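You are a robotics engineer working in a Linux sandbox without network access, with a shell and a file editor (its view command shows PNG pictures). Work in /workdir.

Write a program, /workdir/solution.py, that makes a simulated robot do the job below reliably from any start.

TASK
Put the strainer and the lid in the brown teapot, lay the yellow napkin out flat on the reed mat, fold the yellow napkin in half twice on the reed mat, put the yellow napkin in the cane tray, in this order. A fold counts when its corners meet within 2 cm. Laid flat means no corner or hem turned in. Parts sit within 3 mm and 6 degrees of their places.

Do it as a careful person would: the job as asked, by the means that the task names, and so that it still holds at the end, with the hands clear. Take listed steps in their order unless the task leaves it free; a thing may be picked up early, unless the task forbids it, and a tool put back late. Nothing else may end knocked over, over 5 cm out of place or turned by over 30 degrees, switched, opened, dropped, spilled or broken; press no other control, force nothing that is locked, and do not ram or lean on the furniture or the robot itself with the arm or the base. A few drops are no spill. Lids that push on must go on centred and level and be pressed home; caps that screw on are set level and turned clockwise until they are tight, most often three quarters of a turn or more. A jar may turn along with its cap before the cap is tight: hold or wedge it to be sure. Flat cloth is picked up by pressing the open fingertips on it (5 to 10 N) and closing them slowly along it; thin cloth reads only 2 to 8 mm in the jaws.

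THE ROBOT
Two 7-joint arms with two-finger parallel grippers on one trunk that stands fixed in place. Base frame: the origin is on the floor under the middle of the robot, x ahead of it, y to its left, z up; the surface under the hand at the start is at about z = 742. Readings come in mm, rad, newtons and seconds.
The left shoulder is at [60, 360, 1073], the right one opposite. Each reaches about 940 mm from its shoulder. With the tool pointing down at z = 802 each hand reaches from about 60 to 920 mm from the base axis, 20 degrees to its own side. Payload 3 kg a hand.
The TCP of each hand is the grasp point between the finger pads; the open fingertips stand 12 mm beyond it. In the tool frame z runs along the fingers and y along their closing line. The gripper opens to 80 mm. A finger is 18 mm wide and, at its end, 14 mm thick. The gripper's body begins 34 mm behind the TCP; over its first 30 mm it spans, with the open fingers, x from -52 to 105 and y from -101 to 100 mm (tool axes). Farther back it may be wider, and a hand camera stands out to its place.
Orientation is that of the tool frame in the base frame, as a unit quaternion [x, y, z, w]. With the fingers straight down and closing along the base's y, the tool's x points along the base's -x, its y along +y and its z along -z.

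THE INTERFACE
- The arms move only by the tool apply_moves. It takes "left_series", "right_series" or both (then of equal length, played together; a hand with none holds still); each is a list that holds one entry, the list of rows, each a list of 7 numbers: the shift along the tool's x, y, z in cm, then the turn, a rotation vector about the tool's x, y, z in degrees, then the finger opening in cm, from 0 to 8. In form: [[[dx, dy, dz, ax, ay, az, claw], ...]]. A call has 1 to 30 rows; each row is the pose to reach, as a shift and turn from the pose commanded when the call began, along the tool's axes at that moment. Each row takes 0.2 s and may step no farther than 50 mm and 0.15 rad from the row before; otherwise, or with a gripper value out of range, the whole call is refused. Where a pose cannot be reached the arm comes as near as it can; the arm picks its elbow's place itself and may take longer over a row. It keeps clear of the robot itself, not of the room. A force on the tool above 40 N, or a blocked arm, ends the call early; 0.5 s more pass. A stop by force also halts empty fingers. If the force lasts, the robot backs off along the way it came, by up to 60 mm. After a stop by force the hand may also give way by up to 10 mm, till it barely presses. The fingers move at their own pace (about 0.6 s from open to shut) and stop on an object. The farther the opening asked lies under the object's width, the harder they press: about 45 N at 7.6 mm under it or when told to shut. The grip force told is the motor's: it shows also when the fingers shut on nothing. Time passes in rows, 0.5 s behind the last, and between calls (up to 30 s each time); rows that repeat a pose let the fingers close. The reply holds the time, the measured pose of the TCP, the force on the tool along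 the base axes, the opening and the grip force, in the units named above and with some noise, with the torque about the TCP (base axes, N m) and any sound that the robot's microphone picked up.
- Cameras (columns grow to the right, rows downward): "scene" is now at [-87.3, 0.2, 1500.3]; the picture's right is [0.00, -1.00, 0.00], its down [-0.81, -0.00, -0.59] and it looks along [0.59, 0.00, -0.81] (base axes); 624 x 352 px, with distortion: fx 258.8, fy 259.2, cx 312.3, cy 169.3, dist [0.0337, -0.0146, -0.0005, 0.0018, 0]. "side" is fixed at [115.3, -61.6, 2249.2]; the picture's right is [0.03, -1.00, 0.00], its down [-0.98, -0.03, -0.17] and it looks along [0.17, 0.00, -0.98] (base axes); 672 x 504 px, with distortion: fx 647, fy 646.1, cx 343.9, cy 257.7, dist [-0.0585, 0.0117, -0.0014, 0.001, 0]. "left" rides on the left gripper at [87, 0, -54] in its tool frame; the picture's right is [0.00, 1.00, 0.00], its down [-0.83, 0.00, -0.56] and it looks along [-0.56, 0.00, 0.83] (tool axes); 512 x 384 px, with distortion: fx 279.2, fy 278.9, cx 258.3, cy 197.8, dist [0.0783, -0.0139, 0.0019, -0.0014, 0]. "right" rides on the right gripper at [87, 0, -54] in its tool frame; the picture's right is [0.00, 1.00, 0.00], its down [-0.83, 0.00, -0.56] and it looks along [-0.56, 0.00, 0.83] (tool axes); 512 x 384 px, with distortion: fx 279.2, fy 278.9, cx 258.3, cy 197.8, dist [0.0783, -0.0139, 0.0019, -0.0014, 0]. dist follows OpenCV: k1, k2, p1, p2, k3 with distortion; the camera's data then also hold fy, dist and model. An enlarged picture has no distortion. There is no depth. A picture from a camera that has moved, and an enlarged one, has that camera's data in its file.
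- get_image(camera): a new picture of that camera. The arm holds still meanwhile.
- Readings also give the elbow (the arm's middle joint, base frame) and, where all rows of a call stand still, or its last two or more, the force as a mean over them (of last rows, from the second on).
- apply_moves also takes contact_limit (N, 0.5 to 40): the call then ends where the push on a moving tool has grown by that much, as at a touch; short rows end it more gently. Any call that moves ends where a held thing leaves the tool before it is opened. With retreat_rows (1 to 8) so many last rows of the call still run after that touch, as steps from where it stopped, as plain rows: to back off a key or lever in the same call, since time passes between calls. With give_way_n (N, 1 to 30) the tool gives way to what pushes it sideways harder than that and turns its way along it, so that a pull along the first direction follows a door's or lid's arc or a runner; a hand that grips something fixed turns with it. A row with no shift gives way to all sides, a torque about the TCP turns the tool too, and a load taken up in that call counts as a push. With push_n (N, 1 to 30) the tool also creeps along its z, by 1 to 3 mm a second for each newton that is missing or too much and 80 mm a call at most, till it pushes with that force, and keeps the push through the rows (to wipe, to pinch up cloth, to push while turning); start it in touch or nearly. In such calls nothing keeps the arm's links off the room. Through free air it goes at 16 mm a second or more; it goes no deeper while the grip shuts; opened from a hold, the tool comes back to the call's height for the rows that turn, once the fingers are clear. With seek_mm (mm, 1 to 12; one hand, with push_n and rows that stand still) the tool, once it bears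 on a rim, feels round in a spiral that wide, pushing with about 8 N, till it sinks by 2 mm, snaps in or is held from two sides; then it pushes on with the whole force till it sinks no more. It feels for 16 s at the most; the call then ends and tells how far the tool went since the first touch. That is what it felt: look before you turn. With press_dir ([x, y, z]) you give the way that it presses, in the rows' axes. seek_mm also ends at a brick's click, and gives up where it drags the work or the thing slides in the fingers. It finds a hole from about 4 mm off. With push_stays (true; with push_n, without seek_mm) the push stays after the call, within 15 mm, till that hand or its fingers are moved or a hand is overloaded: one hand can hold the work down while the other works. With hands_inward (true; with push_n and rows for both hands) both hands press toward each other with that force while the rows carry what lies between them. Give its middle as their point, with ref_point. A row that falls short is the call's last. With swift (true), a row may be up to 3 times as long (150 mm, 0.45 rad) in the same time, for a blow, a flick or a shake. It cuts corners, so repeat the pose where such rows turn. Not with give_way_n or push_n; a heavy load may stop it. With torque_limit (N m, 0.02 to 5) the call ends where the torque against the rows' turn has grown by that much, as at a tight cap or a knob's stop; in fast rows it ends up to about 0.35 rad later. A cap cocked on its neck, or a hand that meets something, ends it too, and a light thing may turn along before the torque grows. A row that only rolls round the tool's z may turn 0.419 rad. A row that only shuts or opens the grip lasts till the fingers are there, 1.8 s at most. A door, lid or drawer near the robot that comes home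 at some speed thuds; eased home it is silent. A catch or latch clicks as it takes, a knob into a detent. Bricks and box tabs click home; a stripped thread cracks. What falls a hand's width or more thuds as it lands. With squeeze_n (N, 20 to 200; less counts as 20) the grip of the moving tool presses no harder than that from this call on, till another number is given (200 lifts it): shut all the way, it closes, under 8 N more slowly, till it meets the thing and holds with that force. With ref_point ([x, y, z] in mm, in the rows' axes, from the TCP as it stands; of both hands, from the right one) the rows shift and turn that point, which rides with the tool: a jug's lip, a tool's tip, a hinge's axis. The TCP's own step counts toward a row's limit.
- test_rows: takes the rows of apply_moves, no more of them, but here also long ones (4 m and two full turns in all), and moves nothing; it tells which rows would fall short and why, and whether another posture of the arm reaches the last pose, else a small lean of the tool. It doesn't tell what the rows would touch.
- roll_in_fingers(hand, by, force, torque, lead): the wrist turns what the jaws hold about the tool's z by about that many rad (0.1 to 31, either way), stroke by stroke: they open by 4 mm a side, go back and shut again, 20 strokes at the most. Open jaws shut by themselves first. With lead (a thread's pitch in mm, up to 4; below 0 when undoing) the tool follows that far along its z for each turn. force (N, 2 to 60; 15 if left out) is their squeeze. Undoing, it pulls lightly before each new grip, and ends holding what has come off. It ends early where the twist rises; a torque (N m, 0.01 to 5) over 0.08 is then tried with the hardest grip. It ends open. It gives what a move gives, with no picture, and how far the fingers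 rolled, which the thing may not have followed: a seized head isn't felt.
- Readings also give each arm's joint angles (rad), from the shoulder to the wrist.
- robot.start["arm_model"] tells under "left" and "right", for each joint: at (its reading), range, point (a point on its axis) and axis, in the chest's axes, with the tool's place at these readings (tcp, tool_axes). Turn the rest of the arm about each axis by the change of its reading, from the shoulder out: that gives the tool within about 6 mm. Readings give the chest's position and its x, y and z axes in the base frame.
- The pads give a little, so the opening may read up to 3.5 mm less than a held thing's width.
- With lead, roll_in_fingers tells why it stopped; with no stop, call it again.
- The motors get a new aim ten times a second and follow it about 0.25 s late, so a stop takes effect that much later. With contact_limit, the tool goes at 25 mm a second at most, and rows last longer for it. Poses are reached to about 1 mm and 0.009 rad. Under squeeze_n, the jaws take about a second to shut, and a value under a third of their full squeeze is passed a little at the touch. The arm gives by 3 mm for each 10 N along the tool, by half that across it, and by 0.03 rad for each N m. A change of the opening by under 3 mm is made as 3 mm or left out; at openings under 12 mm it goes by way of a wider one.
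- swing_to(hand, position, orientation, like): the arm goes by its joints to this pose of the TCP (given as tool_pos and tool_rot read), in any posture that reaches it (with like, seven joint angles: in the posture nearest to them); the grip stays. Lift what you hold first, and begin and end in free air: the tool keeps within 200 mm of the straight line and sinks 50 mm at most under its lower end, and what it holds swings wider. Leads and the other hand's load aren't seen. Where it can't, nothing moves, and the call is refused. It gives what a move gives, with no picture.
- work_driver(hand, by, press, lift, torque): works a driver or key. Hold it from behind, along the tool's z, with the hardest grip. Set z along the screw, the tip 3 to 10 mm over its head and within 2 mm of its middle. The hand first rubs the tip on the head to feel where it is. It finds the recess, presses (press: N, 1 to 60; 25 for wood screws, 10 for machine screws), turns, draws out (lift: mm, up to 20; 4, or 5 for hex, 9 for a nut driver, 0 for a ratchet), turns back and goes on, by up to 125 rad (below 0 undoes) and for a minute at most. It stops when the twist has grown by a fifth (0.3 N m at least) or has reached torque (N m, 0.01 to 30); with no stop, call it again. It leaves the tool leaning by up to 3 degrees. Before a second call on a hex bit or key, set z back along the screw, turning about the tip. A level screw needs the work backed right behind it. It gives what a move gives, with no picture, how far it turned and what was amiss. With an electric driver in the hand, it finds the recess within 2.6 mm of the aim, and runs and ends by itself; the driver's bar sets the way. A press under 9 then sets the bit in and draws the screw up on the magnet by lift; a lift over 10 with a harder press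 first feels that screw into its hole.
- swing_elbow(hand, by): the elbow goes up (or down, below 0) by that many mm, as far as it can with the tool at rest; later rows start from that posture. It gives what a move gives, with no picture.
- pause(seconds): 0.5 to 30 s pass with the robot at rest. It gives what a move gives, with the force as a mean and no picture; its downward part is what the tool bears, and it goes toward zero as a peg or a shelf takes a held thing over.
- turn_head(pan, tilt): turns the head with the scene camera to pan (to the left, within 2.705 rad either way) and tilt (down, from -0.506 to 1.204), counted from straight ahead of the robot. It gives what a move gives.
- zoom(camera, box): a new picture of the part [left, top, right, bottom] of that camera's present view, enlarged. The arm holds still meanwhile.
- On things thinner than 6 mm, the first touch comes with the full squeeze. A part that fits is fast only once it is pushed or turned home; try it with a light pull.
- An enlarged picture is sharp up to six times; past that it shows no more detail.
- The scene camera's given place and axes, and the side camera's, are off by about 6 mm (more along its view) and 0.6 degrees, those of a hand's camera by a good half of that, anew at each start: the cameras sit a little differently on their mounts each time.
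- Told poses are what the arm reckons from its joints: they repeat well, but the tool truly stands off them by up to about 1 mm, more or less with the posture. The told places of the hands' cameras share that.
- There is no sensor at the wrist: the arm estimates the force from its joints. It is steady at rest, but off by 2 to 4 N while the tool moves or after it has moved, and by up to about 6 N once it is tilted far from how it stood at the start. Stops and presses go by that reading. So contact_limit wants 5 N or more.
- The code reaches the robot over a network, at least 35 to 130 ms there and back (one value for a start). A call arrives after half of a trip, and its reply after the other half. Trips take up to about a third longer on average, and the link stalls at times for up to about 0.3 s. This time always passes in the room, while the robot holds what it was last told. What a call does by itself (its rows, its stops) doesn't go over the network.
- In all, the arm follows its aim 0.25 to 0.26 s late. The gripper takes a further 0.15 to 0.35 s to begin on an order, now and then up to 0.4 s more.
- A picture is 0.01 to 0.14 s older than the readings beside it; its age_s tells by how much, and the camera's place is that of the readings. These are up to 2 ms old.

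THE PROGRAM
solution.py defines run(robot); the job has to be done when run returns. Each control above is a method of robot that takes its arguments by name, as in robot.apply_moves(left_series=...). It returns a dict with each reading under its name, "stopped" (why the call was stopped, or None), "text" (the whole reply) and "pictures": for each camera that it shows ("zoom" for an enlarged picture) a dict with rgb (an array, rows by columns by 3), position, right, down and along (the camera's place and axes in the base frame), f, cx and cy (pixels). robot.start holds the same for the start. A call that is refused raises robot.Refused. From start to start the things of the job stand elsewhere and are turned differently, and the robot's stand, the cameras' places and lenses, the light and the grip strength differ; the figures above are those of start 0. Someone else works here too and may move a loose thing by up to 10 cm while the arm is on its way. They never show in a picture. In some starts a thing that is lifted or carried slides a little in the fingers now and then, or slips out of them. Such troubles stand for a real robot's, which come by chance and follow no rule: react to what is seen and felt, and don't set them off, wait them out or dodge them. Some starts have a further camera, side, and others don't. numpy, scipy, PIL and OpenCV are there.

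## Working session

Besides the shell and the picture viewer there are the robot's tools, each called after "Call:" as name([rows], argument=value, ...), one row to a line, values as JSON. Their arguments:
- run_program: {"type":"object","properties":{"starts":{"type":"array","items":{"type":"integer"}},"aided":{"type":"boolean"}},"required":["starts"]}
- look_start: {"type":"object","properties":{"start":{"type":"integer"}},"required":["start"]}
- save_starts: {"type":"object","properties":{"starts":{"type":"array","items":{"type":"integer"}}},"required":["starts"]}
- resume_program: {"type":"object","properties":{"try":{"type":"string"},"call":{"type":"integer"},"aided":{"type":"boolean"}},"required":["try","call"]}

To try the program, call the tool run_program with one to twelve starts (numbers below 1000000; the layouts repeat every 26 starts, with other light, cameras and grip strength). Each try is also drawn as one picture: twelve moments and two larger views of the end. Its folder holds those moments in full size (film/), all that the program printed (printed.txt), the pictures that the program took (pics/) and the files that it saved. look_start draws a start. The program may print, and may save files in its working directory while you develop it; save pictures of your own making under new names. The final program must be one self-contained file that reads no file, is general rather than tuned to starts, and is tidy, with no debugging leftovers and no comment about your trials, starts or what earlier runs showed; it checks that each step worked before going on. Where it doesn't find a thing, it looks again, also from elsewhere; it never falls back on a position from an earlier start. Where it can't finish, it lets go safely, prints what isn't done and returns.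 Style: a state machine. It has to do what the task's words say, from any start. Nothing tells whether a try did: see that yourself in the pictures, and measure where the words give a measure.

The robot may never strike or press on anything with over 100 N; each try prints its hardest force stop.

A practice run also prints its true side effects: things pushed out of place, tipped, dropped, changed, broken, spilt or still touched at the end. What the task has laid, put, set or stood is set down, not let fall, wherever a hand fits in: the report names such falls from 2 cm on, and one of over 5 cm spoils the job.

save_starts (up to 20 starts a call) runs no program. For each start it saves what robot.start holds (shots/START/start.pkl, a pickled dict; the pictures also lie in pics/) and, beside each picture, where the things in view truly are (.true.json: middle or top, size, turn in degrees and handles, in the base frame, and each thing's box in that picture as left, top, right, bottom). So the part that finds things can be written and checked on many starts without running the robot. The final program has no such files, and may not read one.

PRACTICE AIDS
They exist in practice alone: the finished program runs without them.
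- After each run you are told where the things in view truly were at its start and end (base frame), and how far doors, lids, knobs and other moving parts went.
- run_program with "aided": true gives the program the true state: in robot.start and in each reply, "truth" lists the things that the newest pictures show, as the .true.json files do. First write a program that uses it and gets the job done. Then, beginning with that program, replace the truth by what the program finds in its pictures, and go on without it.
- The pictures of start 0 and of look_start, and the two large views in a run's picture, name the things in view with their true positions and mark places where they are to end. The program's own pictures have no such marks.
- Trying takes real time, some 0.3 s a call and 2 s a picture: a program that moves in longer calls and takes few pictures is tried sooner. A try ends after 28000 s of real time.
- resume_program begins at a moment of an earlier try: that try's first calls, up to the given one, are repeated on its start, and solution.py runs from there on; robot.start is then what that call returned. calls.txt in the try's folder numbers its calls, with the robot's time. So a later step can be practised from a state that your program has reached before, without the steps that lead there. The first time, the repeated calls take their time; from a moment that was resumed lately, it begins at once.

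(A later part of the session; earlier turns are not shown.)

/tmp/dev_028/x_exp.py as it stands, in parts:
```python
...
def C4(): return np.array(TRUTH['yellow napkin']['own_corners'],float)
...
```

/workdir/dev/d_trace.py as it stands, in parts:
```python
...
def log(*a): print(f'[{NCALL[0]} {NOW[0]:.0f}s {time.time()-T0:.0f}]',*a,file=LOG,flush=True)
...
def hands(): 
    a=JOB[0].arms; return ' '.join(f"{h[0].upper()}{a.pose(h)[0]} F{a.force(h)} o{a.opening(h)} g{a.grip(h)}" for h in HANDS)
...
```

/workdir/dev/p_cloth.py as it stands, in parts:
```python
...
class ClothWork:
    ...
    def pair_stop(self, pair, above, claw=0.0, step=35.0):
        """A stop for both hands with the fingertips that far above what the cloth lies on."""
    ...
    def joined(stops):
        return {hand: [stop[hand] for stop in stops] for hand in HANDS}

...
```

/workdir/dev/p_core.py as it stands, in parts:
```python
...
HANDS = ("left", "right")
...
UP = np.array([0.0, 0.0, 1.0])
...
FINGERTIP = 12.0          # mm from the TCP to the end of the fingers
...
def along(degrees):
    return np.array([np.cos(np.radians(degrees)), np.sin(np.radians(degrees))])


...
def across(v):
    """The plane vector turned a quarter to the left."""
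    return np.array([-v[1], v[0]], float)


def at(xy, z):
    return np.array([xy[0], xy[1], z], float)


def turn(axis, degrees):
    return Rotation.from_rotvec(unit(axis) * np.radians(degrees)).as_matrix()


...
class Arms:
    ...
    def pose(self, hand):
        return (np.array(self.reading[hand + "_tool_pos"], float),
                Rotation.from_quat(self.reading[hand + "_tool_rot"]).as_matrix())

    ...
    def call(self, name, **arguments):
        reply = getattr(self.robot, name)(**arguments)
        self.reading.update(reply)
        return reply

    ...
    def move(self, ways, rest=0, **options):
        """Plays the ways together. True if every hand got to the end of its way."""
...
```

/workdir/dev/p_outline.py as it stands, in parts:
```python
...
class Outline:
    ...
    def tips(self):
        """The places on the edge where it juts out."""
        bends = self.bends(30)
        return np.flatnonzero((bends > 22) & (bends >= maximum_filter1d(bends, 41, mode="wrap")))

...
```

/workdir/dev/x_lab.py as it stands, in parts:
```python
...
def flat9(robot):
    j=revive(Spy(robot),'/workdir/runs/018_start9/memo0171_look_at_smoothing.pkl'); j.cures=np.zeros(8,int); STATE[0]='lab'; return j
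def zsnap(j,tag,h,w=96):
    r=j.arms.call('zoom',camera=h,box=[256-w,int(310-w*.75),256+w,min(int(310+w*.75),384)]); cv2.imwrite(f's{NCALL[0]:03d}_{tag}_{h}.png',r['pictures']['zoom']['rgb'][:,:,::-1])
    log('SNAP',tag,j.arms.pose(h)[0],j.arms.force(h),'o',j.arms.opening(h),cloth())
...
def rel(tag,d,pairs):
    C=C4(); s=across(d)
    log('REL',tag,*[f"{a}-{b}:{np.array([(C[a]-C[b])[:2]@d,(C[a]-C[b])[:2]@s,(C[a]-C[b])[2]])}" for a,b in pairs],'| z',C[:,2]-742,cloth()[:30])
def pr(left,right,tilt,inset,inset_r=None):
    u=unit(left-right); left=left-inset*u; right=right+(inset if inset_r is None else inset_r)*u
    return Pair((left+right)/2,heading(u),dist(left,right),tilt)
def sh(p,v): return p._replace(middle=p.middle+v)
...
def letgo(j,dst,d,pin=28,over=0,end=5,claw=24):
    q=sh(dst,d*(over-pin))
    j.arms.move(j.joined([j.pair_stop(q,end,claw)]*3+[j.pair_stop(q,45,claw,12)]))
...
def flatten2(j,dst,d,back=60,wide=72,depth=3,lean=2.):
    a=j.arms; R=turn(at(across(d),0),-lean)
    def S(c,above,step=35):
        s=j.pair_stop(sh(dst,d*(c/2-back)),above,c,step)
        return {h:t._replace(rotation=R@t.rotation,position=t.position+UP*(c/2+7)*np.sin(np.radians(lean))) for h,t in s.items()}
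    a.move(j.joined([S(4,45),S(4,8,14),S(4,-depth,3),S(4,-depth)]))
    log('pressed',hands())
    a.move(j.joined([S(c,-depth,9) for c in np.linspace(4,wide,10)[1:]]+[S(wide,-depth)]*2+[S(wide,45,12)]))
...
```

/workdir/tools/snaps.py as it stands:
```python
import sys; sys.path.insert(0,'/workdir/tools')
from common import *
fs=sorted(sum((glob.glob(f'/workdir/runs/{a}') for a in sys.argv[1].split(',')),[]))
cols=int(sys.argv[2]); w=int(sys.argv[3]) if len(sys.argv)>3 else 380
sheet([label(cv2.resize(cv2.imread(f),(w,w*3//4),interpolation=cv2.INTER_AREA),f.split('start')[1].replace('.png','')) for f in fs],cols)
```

View /tmp/m.png

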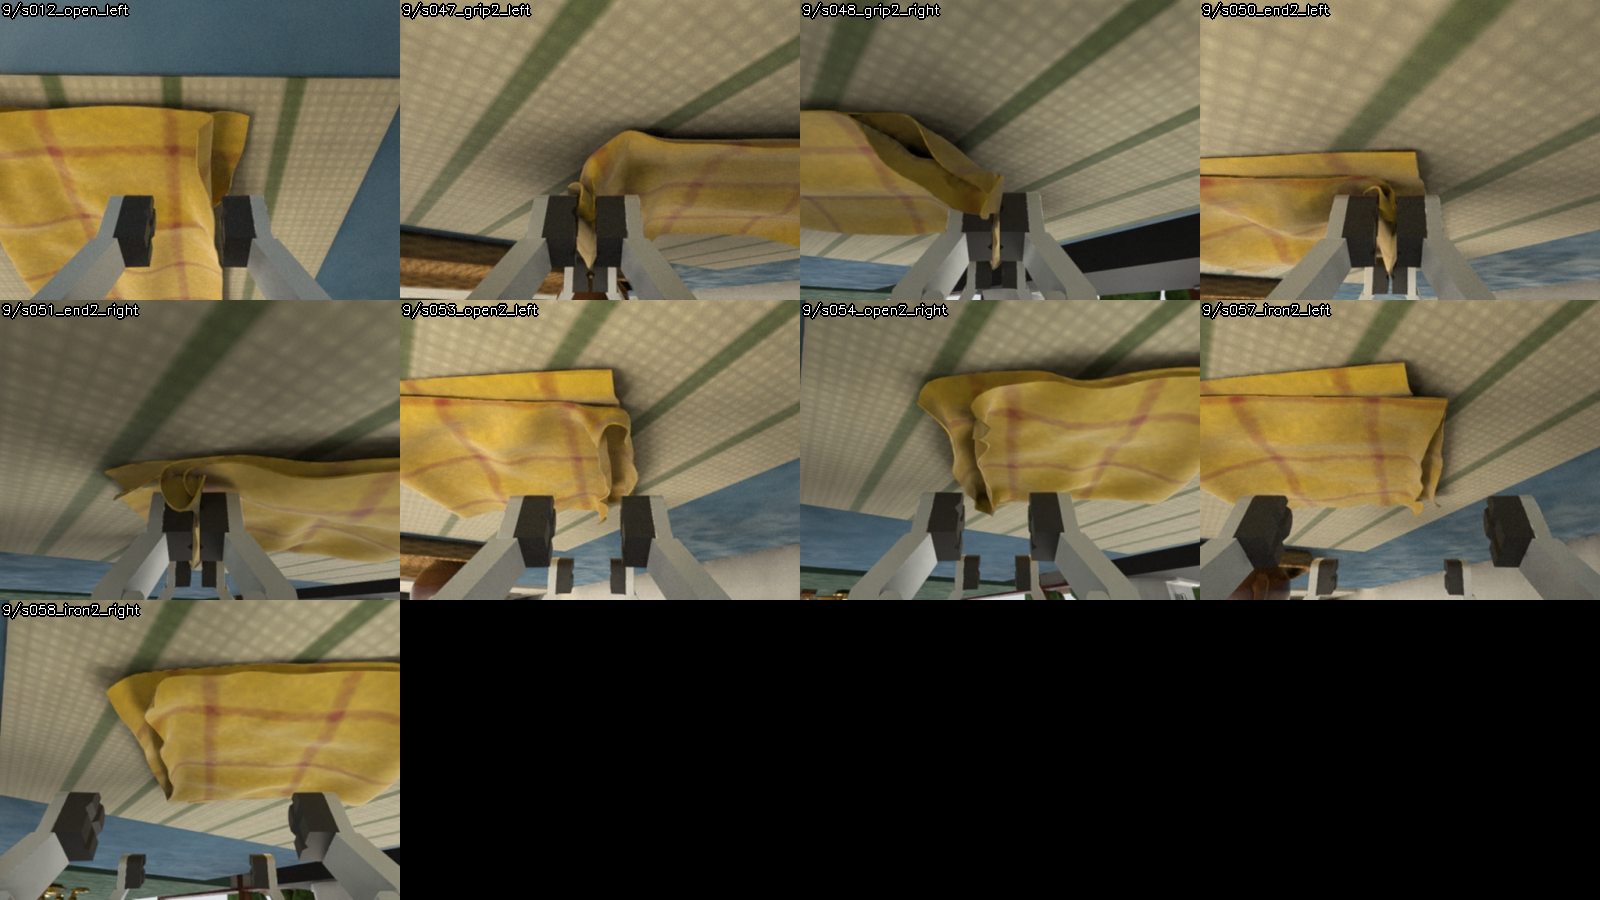

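```bash
cd /workdir/dev; cat >> x_lab.py <<'EOF'
def end2(robot):
    j=flat9(robot); a=j.arms; tips={h:a.pose(h)[0][:2]+FINGERTIP*a.pose(h)[1][:2,2] for h in HANDS}
    e=pr(tips['left'],tips['right'],18,0); d=along(e.angle-90); dst=sh(e,22*d); j.folds=2; j.crease_side=-d
    return j,dst,d,[(0,2),(1,2),(3,2)]
def stp(j,dst,d,A,c,above,step=35,lean=0.):
    R=turn(at(across(d),0),-lean); s=j.pair_stop(sh(dst,d*(A+c/2)),above,c,step)
    return {h:t._replace(rotation=R@t.rotation,position=t.position+UP*(c/2+7)*np.sin(np.radians(abs(lean)))) for h,t in s.items()}
EOF
cat x_lab.py > x_exp.py; cat >> x_exp.py <<'EOF'
def run(robot):
    j,dst,d,P=end2(robot); a=j.arms; rel('end',d,P); log('dst',dst,(C4()[:,:2]-dst.middle)@d)
    letgo(j,dst,d,over=6,end=6); rel('open',d,P)
    flatten2(j,dst,d,depth=0); rel('iron',d,P); zsnap(j,'iron','right',160)
    S=lambda *x,**k:stp(j,dst,d,*x,**k)
    a.move(j.joined([S(-14,4,35),S(-14,4,14,12),S(-14,4,-3,4)]),rest=2); log(hands()); rel('pressed',d,P); log((C4()[:,:2]-dst.middle)@d); zsnap(j,'pressed','right',160)
    tip=(C4()[1,:2]-dst.middle)@d
    a.call('pause',seconds=4); a.move(j.joined([S(-14,4,35,12)]),rest=2); rel('longpress',d,P); zsnap(j,'long','right',160)
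    for cover,c0,c1 in ((6,24,12),(6,24,4)):
        A=tip-cover-c0
        a.move(j.joined([S(A,c0,35),S(A,c0,14,12),S(A,c0,-2,4)]),rest=1); log(hands()); rel('kneadpress',d,P)
        a.move(j.joined([S(A,c,-2,4) for c in np.linspace(c0,c1,4)[1:]]),rest=3); rel('kneaded',d,P); zsnap(j,'kneaded','right',160)
        a.move(j.joined([S(A-4,c1+8,2,4)]*2+[S(A-4,c1+8,35,10)]),rest=2); rel('free',d,P); zsnap(j,'free','right',160)
EOF
cd ..; tools/mk.sh 9999 x_exp.py
```

```text
1743 ../solution.py
```

Call:
resume_program(try="037_start9", call=220, aided=true)

```text
start 9: the program ran to its end; ended at 468 s after 20 calls; force stops 0; side effects: none; picture: runs/038_start9/film.png
truly, at the start (base frame, mm): teapot strainer middle [791.0, 246.0, 768.0], turned -126.0 degrees; brown teapot lid middle [676.0, 387.0, 756.0], turned 84.0 degrees; yellow napkin middle [511.0, 308.0, 761.0], its own corners [[429.0, 308.0, 741.0], [483.0, 249.0, 741.0], [607.0, 260.0, 757.0], [477.0, 340.0, 777.0]], 23% lying open; reed mat top [565.0, -70.0, 742.0], turned 0.0 degrees; tea tray top [547.0, -420.0, 745.0], turned -90.0 degrees
truly, at the end (base frame, mm): teapot strainer middle [670.0, -423.0, 808.0], turned -125.0 degrees; brown teapot lid middle [669.0, -424.0, 846.0], turned 84.0 degrees; yellow napkin middle [635.0, -52.0, 746.0], its own corners [[739.0, -62.0, 754.0], [714.0, -70.0, 763.0], [729.0, -63.0, 746.0], [726.0, -56.0, 745.0]], 26% lying open; reed mat top [565.0, -70.0, 742.0], turned 0.0 degrees; tea tray top [547.0, -420.0, 745.0], turned -90.0 degrees; brown teapot middle [670.0, -420.0, 785.0], turned -90.0 degrees; cane tray middle [547.0, -420.0, 751.0], turned -90.0 degrees
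```

```bash
cd /workdir; grep -vE "SNAP" runs/038_start9/log.txt | cut -c1-170; python3 tools/snaps.py '038*/s0*.png' 4 400
```

```text
[1 435s 230] REL end 0-2:[-403.7 -117.    -4. ] 1-2:[-141.6 -249.7   -1. ] 3-2:[-257.9  133.8   -4. ] | z [1. 4. 5. 1.] open 0.96 near 290 all 420 [[4
[1 435s 230] dst Pair(middle=array([694. ,  -8.8]), angle=120.96006086642706, span=101.64552790621492, tilt=18) [-320.8  -58.7   82.9 -175. ]
[2 437s 239] REL open 0-2:[ 0.  -5.8 12. ] 1-2:[-27.8   0.3  18. ] 3-2:[-0.3  7.2  2. ] | z [16. 22.  4.  6.] open 0.26 near 29 all 33 [[738
[3 440s 246] pressed L[616.5   8.6 758.6] F[-0.3  1.   2.8] o3.7 g0.2 R[674.  -84.5 759.9] F[0.  0.5 6.5] o2.7 g0.1
[4 444s 259] REL iron 0-2:[10.8 -5.3  6. ] 1-2:[-11.7  -5.8  16. ] 3-2:[1.  7.5 1. ] | z [ 9. 19.  3.  4.] open 0.27 near 21 all 25 [[746
[6 447s 269] L[656.1  31.5 758.3] F[-2.8  0.4  9.5] o4.1 g2.2 R[713.  -61.1 759.2] F[-2.2 -0.2 10. ] o3.7 g0.0
[6 447s 269] REL pressed 0-2:[11.3 -4.5  4. ] 1-2:[-6.2 -4.5  9. ] 3-2:[1.  7.5 1. ] | z [4. 9. 0. 1.] open 0.26 near 13 all 18 [[747
[6 447s 269] [19.1  1.6  7.8  8.8]
[9 453s 291] REL longpress 0-2:[10.8 -5.3  7. ] 1-2:[-9.8 -4.6 14. ] 3-2:[1.9 7.  1. ] | z [10. 17.  3.  4.] open 0.27 near 18 all 22 [[746
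[11 455s 299] L[652.2  29.7 758.3] F[-2.9 -0.2  7.7] o24.1 g0.3 R[709.5 -63.6 759.1] F[-1.1 -0.5  9.3] o23.8 g0.3
[11 455s 299] REL kneadpress 0-2:[11.7 -5.8  1. ] 1-2:[-5.3 -5.   9. ] 3-2:[1.  7.5 1. ] | z [1. 9. 0. 1.] open 0.27 near 13 all 19 [[748
[12 457s 313] REL kneaded 0-2:[11.3 -4.5  6. ] 1-2:[-9.6 -2.4 10. ] 3-2:[1.  7.5 1. ] | z [ 6. 10.  0.  1.] open 0.25 near 14 all 21 [[742
[14 460s 327] REL free 0-2:[ 9.4 -5.7  8. ] 1-2:[-10.3  -5.5  11. ] 3-2:[ 1.9  7.  -1. ] | z [12. 15.  4.  3.] open 0.26 near 16 all 21 [[743
[16 462s 338] L[652.2  29.6 758.1] F[-2.2  1.5  7.8] o24.1 g0.1 R[709.8 -63.7 759.1] F[-2.6 -0.9  7.6] o23.5 g0.1
[16 462s 338] REL kneadpress 0-2:[11.7 -5.8  1. ] 1-2:[-8.1 -5.7  9. ] 3-2:[1.9 7.  1. ] | z [1. 9. 0. 1.] open 0.26 near 13 all 21 [[745
[17 465s 352] REL kneaded 0-2:[ 8.7 -2.9  9. ] 1-2:[-15.8  -1.   12. ] 3-2:[1.  7.5 1. ] | z [ 9. 12.  0.  1.] open 0.25 near 20 all 25 [[736
[19 467s 362] REL free 0-2:[ 9.1 -4.3  8. ] 1-2:[-16.5   1.7  17. ] 3-2:[ 1.   7.5 -1. ] | z [12. 21.  4.  3.] open 0.26 near 24 all 28 [[739
```

View /tmp/m.png

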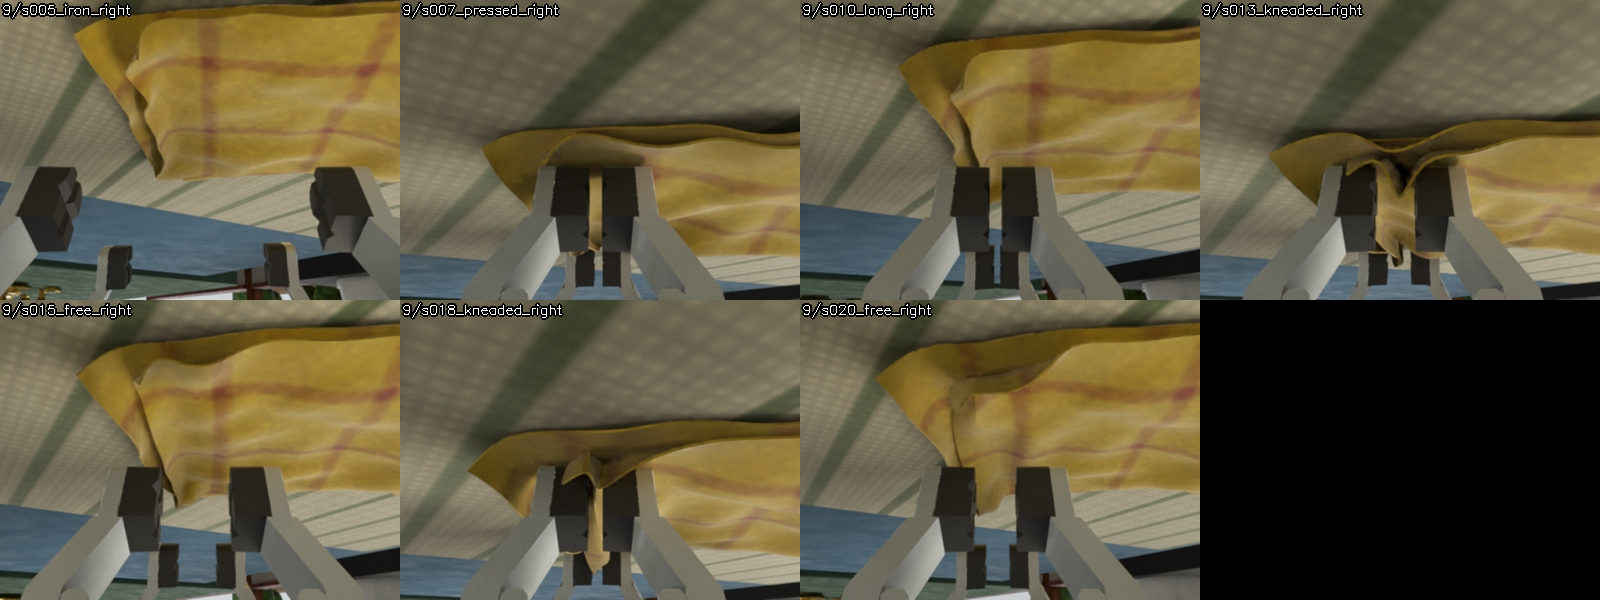

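```bash
cd /workdir; for r in 029 030 031 032 033 035; do echo "== $r"; awk '/^def run\(robot\):/{n=NR} {l[NR]=$0} END{for(i=n;i<=NR;i++) print l[i]}' runs/${r}_start9/solution.py | cut -c1-210 | head -24; done
```

```text
== 029
def run(robot):
    j=after1(robot); a=j.arms; n=j.see_napkin(); mid,short,long=n.box(); d=unit(short)*np.sign(short@j.crease_side); s=across(d); h='right'
    for k,(off,claw,depth,inset) in enumerate(((-105,34,4,18),(-40,50,3,18),(30,66,3,18),(100,26,4,18))):
        n=j.see_napkin(); edge=n.nearest(n.middle-d*75+s*off); spot=edge+inset*d; R=tool(heading(d),14)
        P=lambda z:at(spot,MAT_Z+z+fingertip_drop(R,0))
        a.travel({h:To(P(135),R,claw),'left':j.eyes.parked('left',spot)})
        a.move({h:[To(P(30)),To(P(6),step=14),To(P(-depth),step=2.5)]},rest=1); tag=f'c{claw}'
        for c0,c1 in ((claw,claw*.55),(claw*.55,12),(12,0)):
            a.move({h:[To(claw=c) for c in np.linspace(c0,c1,4)[1:]]},rest=1); zsnap(j,f'{tag}_{c1:.0f}',h,80)
        j.lift({h:[To(P(5),step=3),To(P(20),step=8)]},rest=1); zsnap(j,tag+'_up20',h,80)
        j.lift({h:[To(P(45),step=8)]},rest=1); zsnap(j,tag+'_up45',h,80)
        a.move({h:[To(P(6),step=12),To(P(-1),step=3)]+[To(claw=c) for c in np.linspace(0,claw+4,6)[1:]]+[To(),To(P(30),step=10)]}); zsnap(j,tag+'_off',h,80)
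    j.see_napkin()
== 030
def run(robot):
    j=after1(robot); a=j.arms; n=j.see_napkin(); mid,short,long=n.box(); d=unit(short)*np.sign(short@j.crease_side); s=across(d); h='right'; v=variant()
    if v=='A':
      for off,claw,depth,inset,tilt,rep in ((-85,40,3,14,0,2),(0,40,10,14,0,1),(85,40,1.5,14,0,1)):
        n=j.see_napkin(); edge=n.nearest(n.middle-d*75+s*off); spot=edge+inset*d; R=tool(heading(d),tilt)
        P=lambda z:at(spot,MAT_Z+z+fingertip_drop(R,0))
        a.travel({h:To(P(135),R,claw),'left':j.eyes.parked('left',spot)})
        a.move({h:[To(P(30)),To(P(6),step=14),To(P(-depth),step=2.5)]},rest=1); tag=f'c{claw}d{depth}'
        for c0,c1 in ((claw,claw-15),(claw-15,13),(13,0)):
            a.move({h:[To(claw=c) for c in (np.arange(c0-3,c1-.1,-3) if c1 else [0,0]) for _ in range(rep)]},rest=1); zsnap(j,f'{tag}_{c1:.0f}',h,80)
        j.lift({h:[To(P(5),step=3),To(P(20),step=8)]},rest=1); zsnap(j,tag+'_up20',h,80)
        j.lift({h:[To(P(45),step=8)]},rest=1); zsnap(j,tag+'_up45',h,80)
        a.move({h:[To(P(6),step=12),To(P(-1),step=3)]+[To(claw=c) for c in np.linspace(0,claw+4,6)[1:]]+[To(),To(P(30),step=10)]}); zsnap(j,tag+'_off',h,80)
    else:
      for off,deep,depth,lean in {'B':((-125,30,3,2),(0,30,3,5),(125,30,3,0)),'C':((-125,20,3,3),(0,40,3,3),(125,20,6,3))}[v]:
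        n=j.see_napkin(); edge=n.nearest(n.middle-d*75+s*off); claw=deep+16; R=turn(at(across(-d),0),lean)@tool(heading(d)-90)
        pin=edge+deep*d; P=lambda c,z:at(pin-d*c/2,MAT_Z+z+fingertip_drop(R,c))
        a.travel({h:To(P(claw,135),R,claw),'left':j.eyes.parked('left',pin)})
        a.move({h:[To(P(claw,30)),To(P(claw,6),step=14),To(P(claw,-depth),step=2.5)]},rest=1); tag=f'e{deep}d{depth}l{lean}'
        for c0,c1 in ((claw,deep-6),(deep-6,12),(12,0)):
            a.move({h:[To(P(c,-depth),claw=c) for c in (np.linspace(c0,c1,max(int((c0-c1)/3.1),1)+1)[1:] if c1 else [0,0])]},rest=1); zsnap(j,f'{tag}_{c1:.0f}',h,80)
        j.lift({h:[To(P(0,5),step=3),To(P(0,20),step=8)]},rest=1); zsnap(j,tag+'_up20',h,80)
        j.lift({h:[To(P(0,45)+at(d,0)*8,step=8)]},rest=1); zsnap(j,tag+'_up45',h,130)
        a.move({h:[To(P(0,6),step=12),To(P(0,0),step=3)]+[To(P(c,0.5),claw=c) for c in np.linspace(0,claw+4,6)[1:]]+[To(),To(P(claw,30),step=10)]}); zsnap(j,tag+'_off',h,80)
== 031
def run(robot):
    j=after1(robot); a=j.arms; n=j.see_napkin(); mid,short,long=n.box(); d=unit(short)*np.sign(short@j.crease_side); s=across(d); h='right'; v=variant()
    if v=='A':
      for off,claw,depth,inset,tilt,rep in ((-85,40,3,14,0,2),(0,40,10,14,0,1),(85,40,1.5,14,0,1)):
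        n=j.see_napkin(); edge=n.nearest(n.middle-d*75+s*off); spot=edge+inset*d; R=tool(heading(d),tilt)
        P=lambda z:at(spot,MAT_Z+z+fingertip_drop(R,0))
        a.travel({h:To(P(135),R,claw),'left':j.eyes.parked('left',spot)})
        a.move({h:[To(P(30)),To(P(6),step=14),To(P(-depth),step=2.5)]},rest=1); tag=f'c{claw}d{depth}'
        for c0,c1 in ((claw,claw-15),(claw-15,13),(13,0)):
            a.move({h:[To(claw=c) for c in (np.arange(c0-3,c1-.1,-3) if c1 else [0,0]) for _ in range(rep)]},rest=1); zsnap(j,f'{tag}_{c1:.0f}',h,80)
        j.lift({h:[To(P(5),step=3),To(P(20),step=8)]},rest=1); zsnap(j,tag+'_up20',h,80)
        j.lift({h:[To(P(45),step=8)]},rest=1); zsnap(j,tag+'_up45',h,80)
        a.move({h:[To(P(6),step=12),To(P(-1),step=3)]+[To(claw=c) for c in np.linspace(0,claw+4,6)[1:]]+[To(),To(P(30),step=10)]}); zsnap(j,tag+'_off',h,80)
    else:
      for off,deep,depth,lean in {'B':((-125,30,3,2),(0,30,3,5),(125,30,3,0)),'C':((-125,20,3,3),(0,40,3,3),(125,20,6,3))}[v]:
        n=j.see_napkin(); edge=n.nearest(n.middle-d*75+s*off); claw=deep+16; R=turn(at(across(-d),0),lean)@tool(heading(d)-90)
        pin=edge+deep*d; P=lambda c,z:at(pin-d*c/2,MAT_Z+z+fingertip_drop(R,c))
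        a.travel({h:To(P(claw,135),R,claw),'left':j.eyes.parked('left',pin)})
        a.move({h:[To(P(claw,30)),To(P(claw,6),step=14),To(P(claw,-depth),step=2.5)]},rest=1); tag=f'e{deep}d{depth}l{lean}'
        for c0,c1 in ((claw,deep-6),(deep-6,12),(12,0)):
            a.move({h:[To(P(c,-depth),claw=c) for c in (np.linspace(c0,c1,max(int((c0-c1)/3.1),1)+1)[1:] if c1 else [0,0])]},rest=1); zsnap(j,f'{tag}_{c1:.0f}',h,80)
        j.lift({h:[To(P(0,5),step=3),To(P(0,20),step=8)]},rest=1); zsnap(j,tag+'_up20',h,80)
        j.lift({h:[To(P(0,45)+at(d,0)*8,step=8)]},rest=1); zsnap(j,tag+'_up45',h,130)
        a.move({h:[To(P(0,6),step=12),To(P(0,0),step=3)]+[To(P(c,0.5),claw=c) for c in np.linspace(0,claw+4,6)[1:]]+[To(),To(P(claw,30),step=10)]}); zsnap(j,tag+'_off',h,80)
== 032
def run(robot):
    j=flat9(robot); a=j.arms
    try:
        look(j,'flat'); C=C4()[:,:2]
        o=np.argsort(C[:,0]); nl,nr=sorted(o[:2],key=lambda k:-C[k,1]); fl,fr=sorted(o[2:],key=lambda k:-C[k,1])
        src,dst=pr(C[nl],C[nr],0,14),pr(C[fl],C[fr],0,14); d=unit(dst.middle-src.middle); pairs=[(nl,fl),(nr,fr)]
        log(nl,nr,fl,fr,src,dst)
        scoop2(j,src,d,tag='f1'); rel('grip',d,pairs); log(cloth())
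        arc(j,src,dst,d); both(j,'f1end'); rel('end',d,pairs)
        letgo(j,dst,d); both(j,'f1free',150); rel('free',d,pairs)
        flatten(j,dst,d); both(j,'f1flat',150); rel('flat',d,pairs); log(cloth())
        look(j,'fold1')
        m,short,long=j.napkin.box(); ang=90+wrap(2*(heading(long)-90))/2
        r=j.slide(m,ang,np.array([-25.,0]),145-ang); d2=along(55); rel('slid',d2,pairs); log(cloth())
        look(j,'slid'); C=C4()[:,:2]; Q=j.napkin.quad()
        # hem is on the far left; the crease corners are the two quad corners that are farthest from the true corners
        far=sorted(Q,key=lambda p:-min(dist(p,c) for c in C))[:2]
        hemA,hemB=(C[fl],C[fr]); crA,crB=sorted(far,key=lambda p:dist(p,hemA))
        if hemA[0]>hemB[0]: hemA,hemB,crA,crB=hemB,hemA,crB,crA
        LR=lambda p,q:(p,q) if p[1]>q[1] else (q,p)
        src,dst=pr(*LR(hemA,crA),18,16),pr(*LR(hemB,crB),18,16); d=unit(dst.middle-src.middle); log(src,dst)
        pairs=[(nl,fl),(nr,fr),(fl,fr),(nl,nr)]
        scoop2(j,src,d,tag='f2'); rel('grip',d,pairs)
        arc(j,src,dst,d,end=7); both(j,'f2end'); rel('end',d,pairs)
== 033
def run(robot):
    j=flat9(robot); a=j.arms
    try:
        C=C4()[:,:2]
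        o=np.argsort(C[:,0]); nl,nr=sorted(o[:2],key=lambda k:-C[k,1]); fl,fr=sorted(o[2:],key=lambda k:-C[k,1])
        a.travel({h:j.eyes.parked(h,(0,0)) for h in HANDS})
        src,dst=pr(C[nl],C[nr],0,14),pr(C[fl],C[fr],0,14); d=unit(dst.middle-src.middle); pairs=[(nl,fl),(nr,fr)]
        scoop2(j,src,d); rel('grip',d,pairs)
        arc(j,src,dst,d,end=4); rel('end',d,pairs);log(cloth())
        sweep(j,dst,d); both(j,'f1free',150); rel('free',d,pairs);log(cloth())
        C=C4()[:,:2]; dst=pr(C[fl],C[fr],0,14)
        flatten2(j,dst,d); both(j,'f1flat',150); rel('flat',d,pairs); log(cloth())
        look(j,'fold1')
        m,short,long=j.napkin.box(); ang=90+wrap(2*(heading(long)-90))/2
        r=j.slide(m,ang,np.array([-70.,10]),30-ang); d2=along(-60); rel('slid',d2,pairs); log(cloth())
        look(j,'slid'); C=C4()[:,:2]; Q=j.napkin.quad()
        far=sorted(Q,key=lambda p:-min(dist(p,c) for c in C))[:2]
        hemA,hemB=(C[fl],C[fr]); crA,crB=sorted(far,key=lambda p:dist(p,hemA))
        if hemA[0]>hemB[0]: hemA,hemB,crA,crB=hemB,hemA,crB,crA
        LR=lambda p,q:(p,q) if p[1]>q[1] else (q,p)
        src,dst=pr(*LR(hemA,crA),18,18),pr(*LR(hemB,crB),18,18); d=unit(dst.middle-src.middle); log(src,dst)
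        pairs=[(nl,fl),(nr,fr),(fr,fl),(nr,nl)]; rel('before',d,pairs)
        scoop2(j,src,d,tag='f2'); rel('grip',d,pairs)
        arc(j,src,dst,d,end=6); both(j,'f2end'); rel('end',d,pairs)
== 035
def run(robot):
    j=flat9(robot); a=j.arms
    try:
        def site(p,q,s):
            C=C4()[:,:2]; u=unit(C[q]-C[p]); d=across(u); d=d*np.sign(d@(C.mean(0)-C[p])); return C[p]+s*u,d
        C=C4()[:,:2]; base=C.copy()
        def site0(p,q,s):
            u=unit(base[q]-base[p]); d=across(u); d=d*np.sign(d@(base.mean(0)-base[p])); return base[p]+s*u,d
        trial(j,'A15mid','left',*site0(0,3,145),15)
        trial(j,'B20side','left',*site0(3,2,100),20)
        trial(j,'Cpre_side','left',*site0(3,2,200),28,pre=(14,44))
        trial(j,'D43side','right',*site0(0,1,100),43)
        trial(j,'Eslow','right',*site0(0,1,200),28,dc=1)
        trial(j,'Flean','left',*site0(1,2,145),28,lean=3.)
        trial(j,'Cpre_corner','left',*site(3,0,14),28,pre=(14,44))
        trial(j,'A15corner','right',*site(0,3,14),15)
        look(j,'end')
    except Exception: log(traceback.format_exc())
```

```bash
cd /workdir; cat tools/stages.py; python3 tools/stages.py 034 | cut -c1-220 | head -60
```

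```text
import sys,glob,re,json,numpy as np
np.set_printoptions(precision=0,suppress=True,linewidth=220)
def folds(f):
    cur=None; var=''
    for l in open(f):
        if 'VARIANT' in l: var=l.split('VARIANT')[1].strip()
        if 'STATE fold_' in l: cur=dict(kind=l.split()[-1],var=var,st={})
        elif cur is not None and ' QUAD ' in l: cur['Q']=np.array(json.loads(l.split('QUAD')[1]))
        elif cur is not None and ' STAGE ' in l:
            m=re.search(r'STAGE (\S+) (.*)',l); cur['st'][m[1]]={k:np.array(v) for k,v in json.loads(m[2]).items()}
            if m[1]=='done':
                if 'grip' in cur['st']: yield cur
                cur=None
def i(v): return '('+','.join(f'{x:.0f}' for x in v)+')'
if __name__=='__main__':
  for kind in('fold_once','fold_again'):
    print(kind)
    for f in sorted(glob.glob(f'/workdir/runs/{sys.argv[1]}*/log.txt')):
        for c in folds(f):
            if c['kind']!=kind: continue
            Q=c['Q']; d=(Q[1:3].mean(0)-Q[[0,3]].mean(0)); d/=np.linalg.norm(d); s=np.array([-d[1],d[0]]); M=np.array([[*d,0],[*s,0],[0,0,1]])
            S=c['st']; C0=S['start']['C']; last=[k for k in S if k.startswith('arc')][-1]
            out=[f.split('start')[1].split('/')[0].rjust(3),'V'+c['var'],'o',str(S['grip']['o'].tolist())]
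            if kind=='fold_once':
                idx=[np.linalg.norm(C0[:,:2]-q,axis=1).argmin() for q in Q]
                out+=['len',i([np.linalg.norm(C0[idx[a]]-C0[idx[b]]) for a,b in((0,1),(3,2),(0,3),(1,2))])]
                for a,b,h in((0,1,'R'),(3,2,'L')):
                    a,b=idx[a],idx[b]
                    out+=['|',h,'tip',i(M@(S['grip']['C'][a]-S['grip'][h])),'drag',i((M@(S[last]['C'][b]-C0[b]))[:2]),'sw',i((M@(S['done']['C'][b]-S[last]['C'][b]))[:2]),'err',i(M@(S['done']['C'][a]-S['done']['C'][b]))]
            else:
                o=np.argsort(C0[:,:2]@d); src,dst=o[:2],o[2:]; h='R' if (C0[src,:2].mean(0)-Q.mean(0))@s<0 else 'L'
                out+=[h,'pre',i(M@(C0[src[0]]-C0[src[1]])),i(M@(C0[dst[0]]-C0[dst[1]])),'tips',*[i(M@(S['grip']['C'][a]-S['grip'][h])) for a in src],'drag',*[i((M@(S[last]['C'][b]-C0[b]))[:2]) for b in dst],'end',*[i(M@(S['done']['C'][a]-S['done']['C'][dst].mean(0))) for a in (*src,dst[0])]]
            print(*out)
fold_once
101 V0 o [1.7, 1.9] len (287,295,296,292) | R tip (-0,-9,-13) drag (3,2) sw (-0,1) err (-11,-3,12) | L tip (-0,8,6) drag (-1,1) sw (1,1) err (-4,-3,0)
 78 V2 o [2.2, 7.0] len (287,294,293,289) | R tip (-2,-5,-12) drag (-3,-1) sw (7,0) err (-14,11,10) | L tip (-0,15,-12) drag (4,1) sw (-1,-0) err (-9,5,5)
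 80 V0 o [2.0, 2.0] len (293,291,285,287) | R tip (-0,-14,-13) drag (-2,-2) sw (-3,-5) err (-7,5,14) | L tip (-1,10,-7) drag (2,-2) sw (33,-6) err (-21,-7,15)
 81 V1 o [2.0, 2.0] len (286,285,296,292) | R tip (-0,-13,-13) drag (3,1) sw (0,0) err (-7,0,5) | L tip (-0,4,7) drag (-1,1) sw (5,-1) err (-6,-3,-3)
 83 V1 o [2.0, 2.7] len (282,286,286,287) | R tip (0,-13,-11) drag (20,1) sw (2,-0) err (-19,-1,14) | L tip (-1,4,7) drag (0,1) sw (9,-2) err (-6,-4,2)
 86 V2 o [2.3, 1.8] len (295,293,292,294) | R tip (-0,-7,13) drag (6,-7) sw (-1,-1) err (5,10,2) | L tip (-1,1,0) drag (-3,-7) sw (36,-4) err (-5,2,10)
 90 V0 o [1.8, 2.1] len (289,293,289,287) | R tip (-8,-12,-22) drag (-3,-0) sw (25,2) err (-28,2,19) | L tip (0,13,-12) drag (1,4) sw (8,1) err (-6,-4,14)
 91 V1 o [2.1, 2.1] len (285,289,292,294) | R tip (-0,-11,9) drag (-0,9) sw (0,0) err (-3,-7,2) | L tip (0,0,9) drag (-7,9) sw (1,0) err (13,-19,1)
 93 V1 o [2.1, 1.6] len (275,280,289,293) | R tip (-0,-3,0) drag (6,1) sw (-1,-1) err (-17,6,6) | L tip (-0,9,4) drag (9,-5) sw (13,-2) err (-10,-9,-1)
 98 V0 o [1.8, 1.7] len (293,277,291,288) | R tip (-1,-3,4) drag (1,-3) sw (-1,-2) err (-18,1,4) | L tip (-0,2,8) drag (-3,-4) sw (39,3) err (-7,-3,-2)
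fold_again
101 V0 o [3.5, 2.0] R pre (-1,11,11) (-2,4,0) tips (-1,-1,-2) (-0,-15,-15) drag (-2,0) (-3,-1) end (4,8,-0) (-0,3,8) (-1,2,0)
 78 V2 o [1.6, 2.3] R pre (-10,-15,-11) (-5,-10,-5) tips (1,-14,-11) (1,-2,1) drag (-2,1) (-3,-5) end (-8,4,-2) (-1,12,-5) (-3,-2,-1)
 80 V0 o [2.2, 2.8] R pre (-3,-10,-14) (-11,21,14) tips (-4,-17,-14) (-0,-3,8) drag (-2,5) (-1,3) end (-13,-9,18) (8,-6,3) (-3,11,2)
 81 V1 o [1.7, 3.1] R pre (-0,9,5) (-4,4,-3) tips (-1,-11,-11) (-2,-18,-16) drag (10,8) (8,4) end (-16,3,14) (-23,-4,15) (-0,4,-1)
 83 V1 o [3.5, 2.0] L pre (-4,7,-4) (-0,20,-15) tips (0,15,-14) (-1,5,-13) drag (2,0) (3,12) end (-12,-4,12) (-2,-9,12) (-2,4,0)
 86 V2 o [2.1, 1.6] R pre (-11,3,-3) (-1,-4,-10) tips (-31,-7,-34) (0,-14,-10) drag (1,4) (5,5) end (-113,81,25) (1,-3,8) (-2,-3,0)
 90 V0 o [8.2, 1.9] L pre (-5,8,-14) (-3,-26,20) tips (2,-1,-7) (1,9,9) drag (-1,-14) (-2,-2) end (-109,-86,13) (-2,16,-1) (5,-19,2)
 93 V1 o [2.9, 2.4] L pre (-8,12,1) (-7,-16,7) tips (-8,14,-16) (-0,3,3) drag (8,-0) (2,1) end (-8,8,15) (-0,-6,5) (0,-9,1)
 98 V0 o [1.8, 1.8] R pre (-0,18,4) (-3,6,-2) tips (-10,18,1) (1,-13,-14) drag (-1,6) (-1,6) end (5,11,10) (-7,0,20) (-2,3,-2)
```

```bash
cd /workdir; cat tools/hand.py tools/common.py; python3 tools/hand.py 6 266 '034*/v*fold_again_end_*.pkl'
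```

```text
import sys; sys.path.insert(0,'/workdir/tools')
from common import *
ns=allns()
cols,w=map(int,sys.argv[1:3]); ims=[]
for g in sys.argv[3:]:
    for f in sorted(glob.glob('/workdir/runs/'+g)):
        d=ld(ns,f); v=d['v']; im=bgr(v.rgb)
        for k,c in enumerate(d['truth']['yellow napkin']['own_corners']):
            u=v.pixels(np.array(c,float)).astype(int); cv2.circle(im,tuple(map(int,u)),4,[(0,0,255),(0,160,0),(255,0,0),(255,0,255)][k],2)
        im=cv2.resize(im,(w,int(w*im.shape[0]/im.shape[1])),interpolation=cv2.INTER_AREA); ims.append(label(im,f.split('start')[1][:-4].replace('fold_','')))
sheet(ims,cols)
import sys, glob, pickle, numpy as np, cv2, re
def load(*parts):
    ns={}; exec(compile(''.join(open(f'/workdir/dev/{p}.py').read() for p in parts),'parts','exec'),ns); return ns
def mkview(ns,d):
    v=ns['View'].__new__(ns['View']); v.__dict__.update(d); v.rgb=v.rgb.astype(np.float32); return v
def sheet(ims,cols,out='/tmp/m.png',w=None):
    if w: ims=[cv2.resize(i,(w,int(w*i.shape[0]/i.shape[1])),interpolation=cv2.INTER_AREA) for i in ims]
    H=max(i.shape[0] for i in ims); W=max(i.shape[1] for i in ims); o=[]
    for i in ims:
        if i.ndim==2: i=np.dstack([i]*3)
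        c=np.zeros((H,W,3),np.uint8); c[:i.shape[0],:i.shape[1]]=i; o.append(c)
    while len(o)%cols: o.append(o[0]*0)
    cv2.imwrite(out,np.vstack([np.hstack(o[k:k+cols]) for k in range(0,len(o),cols)]))
np.set_printoptions(precision=2, suppress=True, linewidth=200)
def allns(): return load('p_head','p_core','p_shapes','p_outline','p_eyes','p_teapot','p_cloth','p_fold','p_job')
def C(T,n): t=T[n]; return np.array(t.get('centre') or t['top'],float)
def bgr(rgb): return np.clip(rgb[:,:,::-1],0,255).astype(np.uint8).copy()
def label(im,t,y=14): cv2.putText(im,t,(2,y),0,.45,(0,0,0),3); cv2.putText(im,t,(2,y),0,.45,(255,255,255),1); return im
def ld(ns,f): d=pickle.load(open(f,'rb')); d['v']=mkview(ns,d['view']); return d
```

View /tmp/m.png

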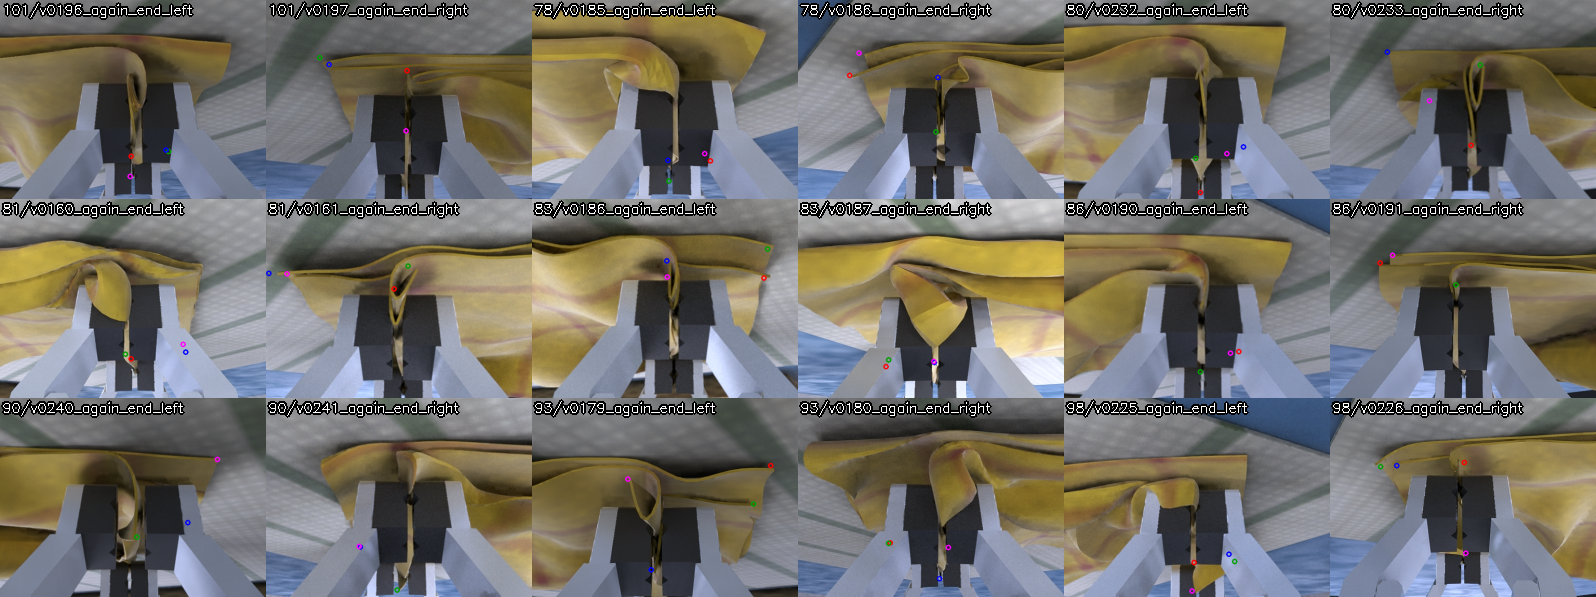

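```bash
cd /workdir; awk '/^def trial/{p=1} /^def run/{p=0} p' runs/035_start9/solution.py | cut -c1-220; grep -E "Cpre_corner|A15corner" runs/035_start9/log.txt | cut -c1-230; python3 tools/snaps.py '035*/s*Cpre*.png' 5 320
```

```text
def trial(j,tag,h,hem,d,pin,pre=None,lean=0.,dc=4,depth=3):
    a=j.arms; S=lambda c,above,step=3,pin=pin,lean=lean:one(j,h,hem,d,c,pin,above,step,lean)
    c0=pin+8; first=(lambda z,s:S(pre[1]-pre[0],z,s,pre[1],0)) if pre else (lambda z,s:S(c0,z,s))
    a.travel({h:first(130,45),other(h):j.eyes.parked(other(h),hem)})
    a.move({h:[first(30,40),first(6,14),first(-depth,3),first(-depth,3)]})
    if pre:
        w=pre[1]-pre[0]
        a.move({h:[S(c,-depth,3,pre[1],0) for c in (*np.linspace(w,2,6)[1:],2,2)]}); zs(j,tag+'gath',h)
        a.move({h:[S(c,-depth,3,pre[1],0) for c in (*np.linspace(2,w,6)[1:],w,w)]+[S(w,22,10,pre[1],0),S(c0,22,20)]},rest=1); zs(j,tag+'pre',h)
        a.move({h:[S(c0,6,10),S(c0,-depth),S(c0,-depth)]})
    a.move({h:[S(c,-depth) for c in np.arange(c0-dc,pin-12,-dc)]},rest=2); zs(j,tag+'half',h)
    a.move({h:[S(c,-depth) for c in (*np.arange(pin-16,0,-4),0,0,0)]+[S(0,4)]},rest=1); zs(j,tag+'shut',h)
    a.move({h:[S(24,4,3,pin+12)]*3+[S(24,35,12,pin+12)]})
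[52 433s 280] SNAP Cpre_cornergath [470.4 106.6 755.2] [-4.5 -1.4 14.8] o 2.4 open 0.88 near 283 all 412 [[412, -155, 743], [705, -150, 744], [706, 133, 747], [450, 121, 742]]
[54 436s 289] SNAP Cpre_cornerpre [436.7 108.8 776.2] [ 1.6 -0.2 -1.6] o 35.4 open 0.9 near 283 all 411 [[412, -154, 743], [705, -150, 744], [706, 133, 747], [425, 126, 743]]
[57 439s 299] SNAP Cpre_cornerhalf [445.2 107.6 755.1] [-4.9  0.9 10.3] o 20.4 open 0.9 near 283 all 411 [[412, -154, 743], [705, -150, 744], [706, 133, 747], [437, 120, 743]]
[59 442s 309] SNAP Cpre_cornershut [455.1 108.1 757.3] [-2.3 -2.1 -3.1] o 2.0 open 0.9 near 286 all 412 [[412, -155, 743], [705, -150, 745], [704, 136, 747], [455, 119, 751]]
[64 453s 327] SNAP A15cornerhalf [ 426.1 -140.4  755.4] [ 0.4 -0.2  5.9] o 6.5 open 0.91 near 287 all 410 [[414, -154, 742], [703, -151, 745], [704, 136, 747], [435, 127, 743]]
[66 456s 332] SNAP A15cornershut [ 429.1 -141.9  759.2] [-0.1  0.9 -0.5] o 0.0 open 0.92 near 287 all 412 [[411, -154, 743], [703, -151, 745], [704, 136, 747], [435, 127, 743]]
```

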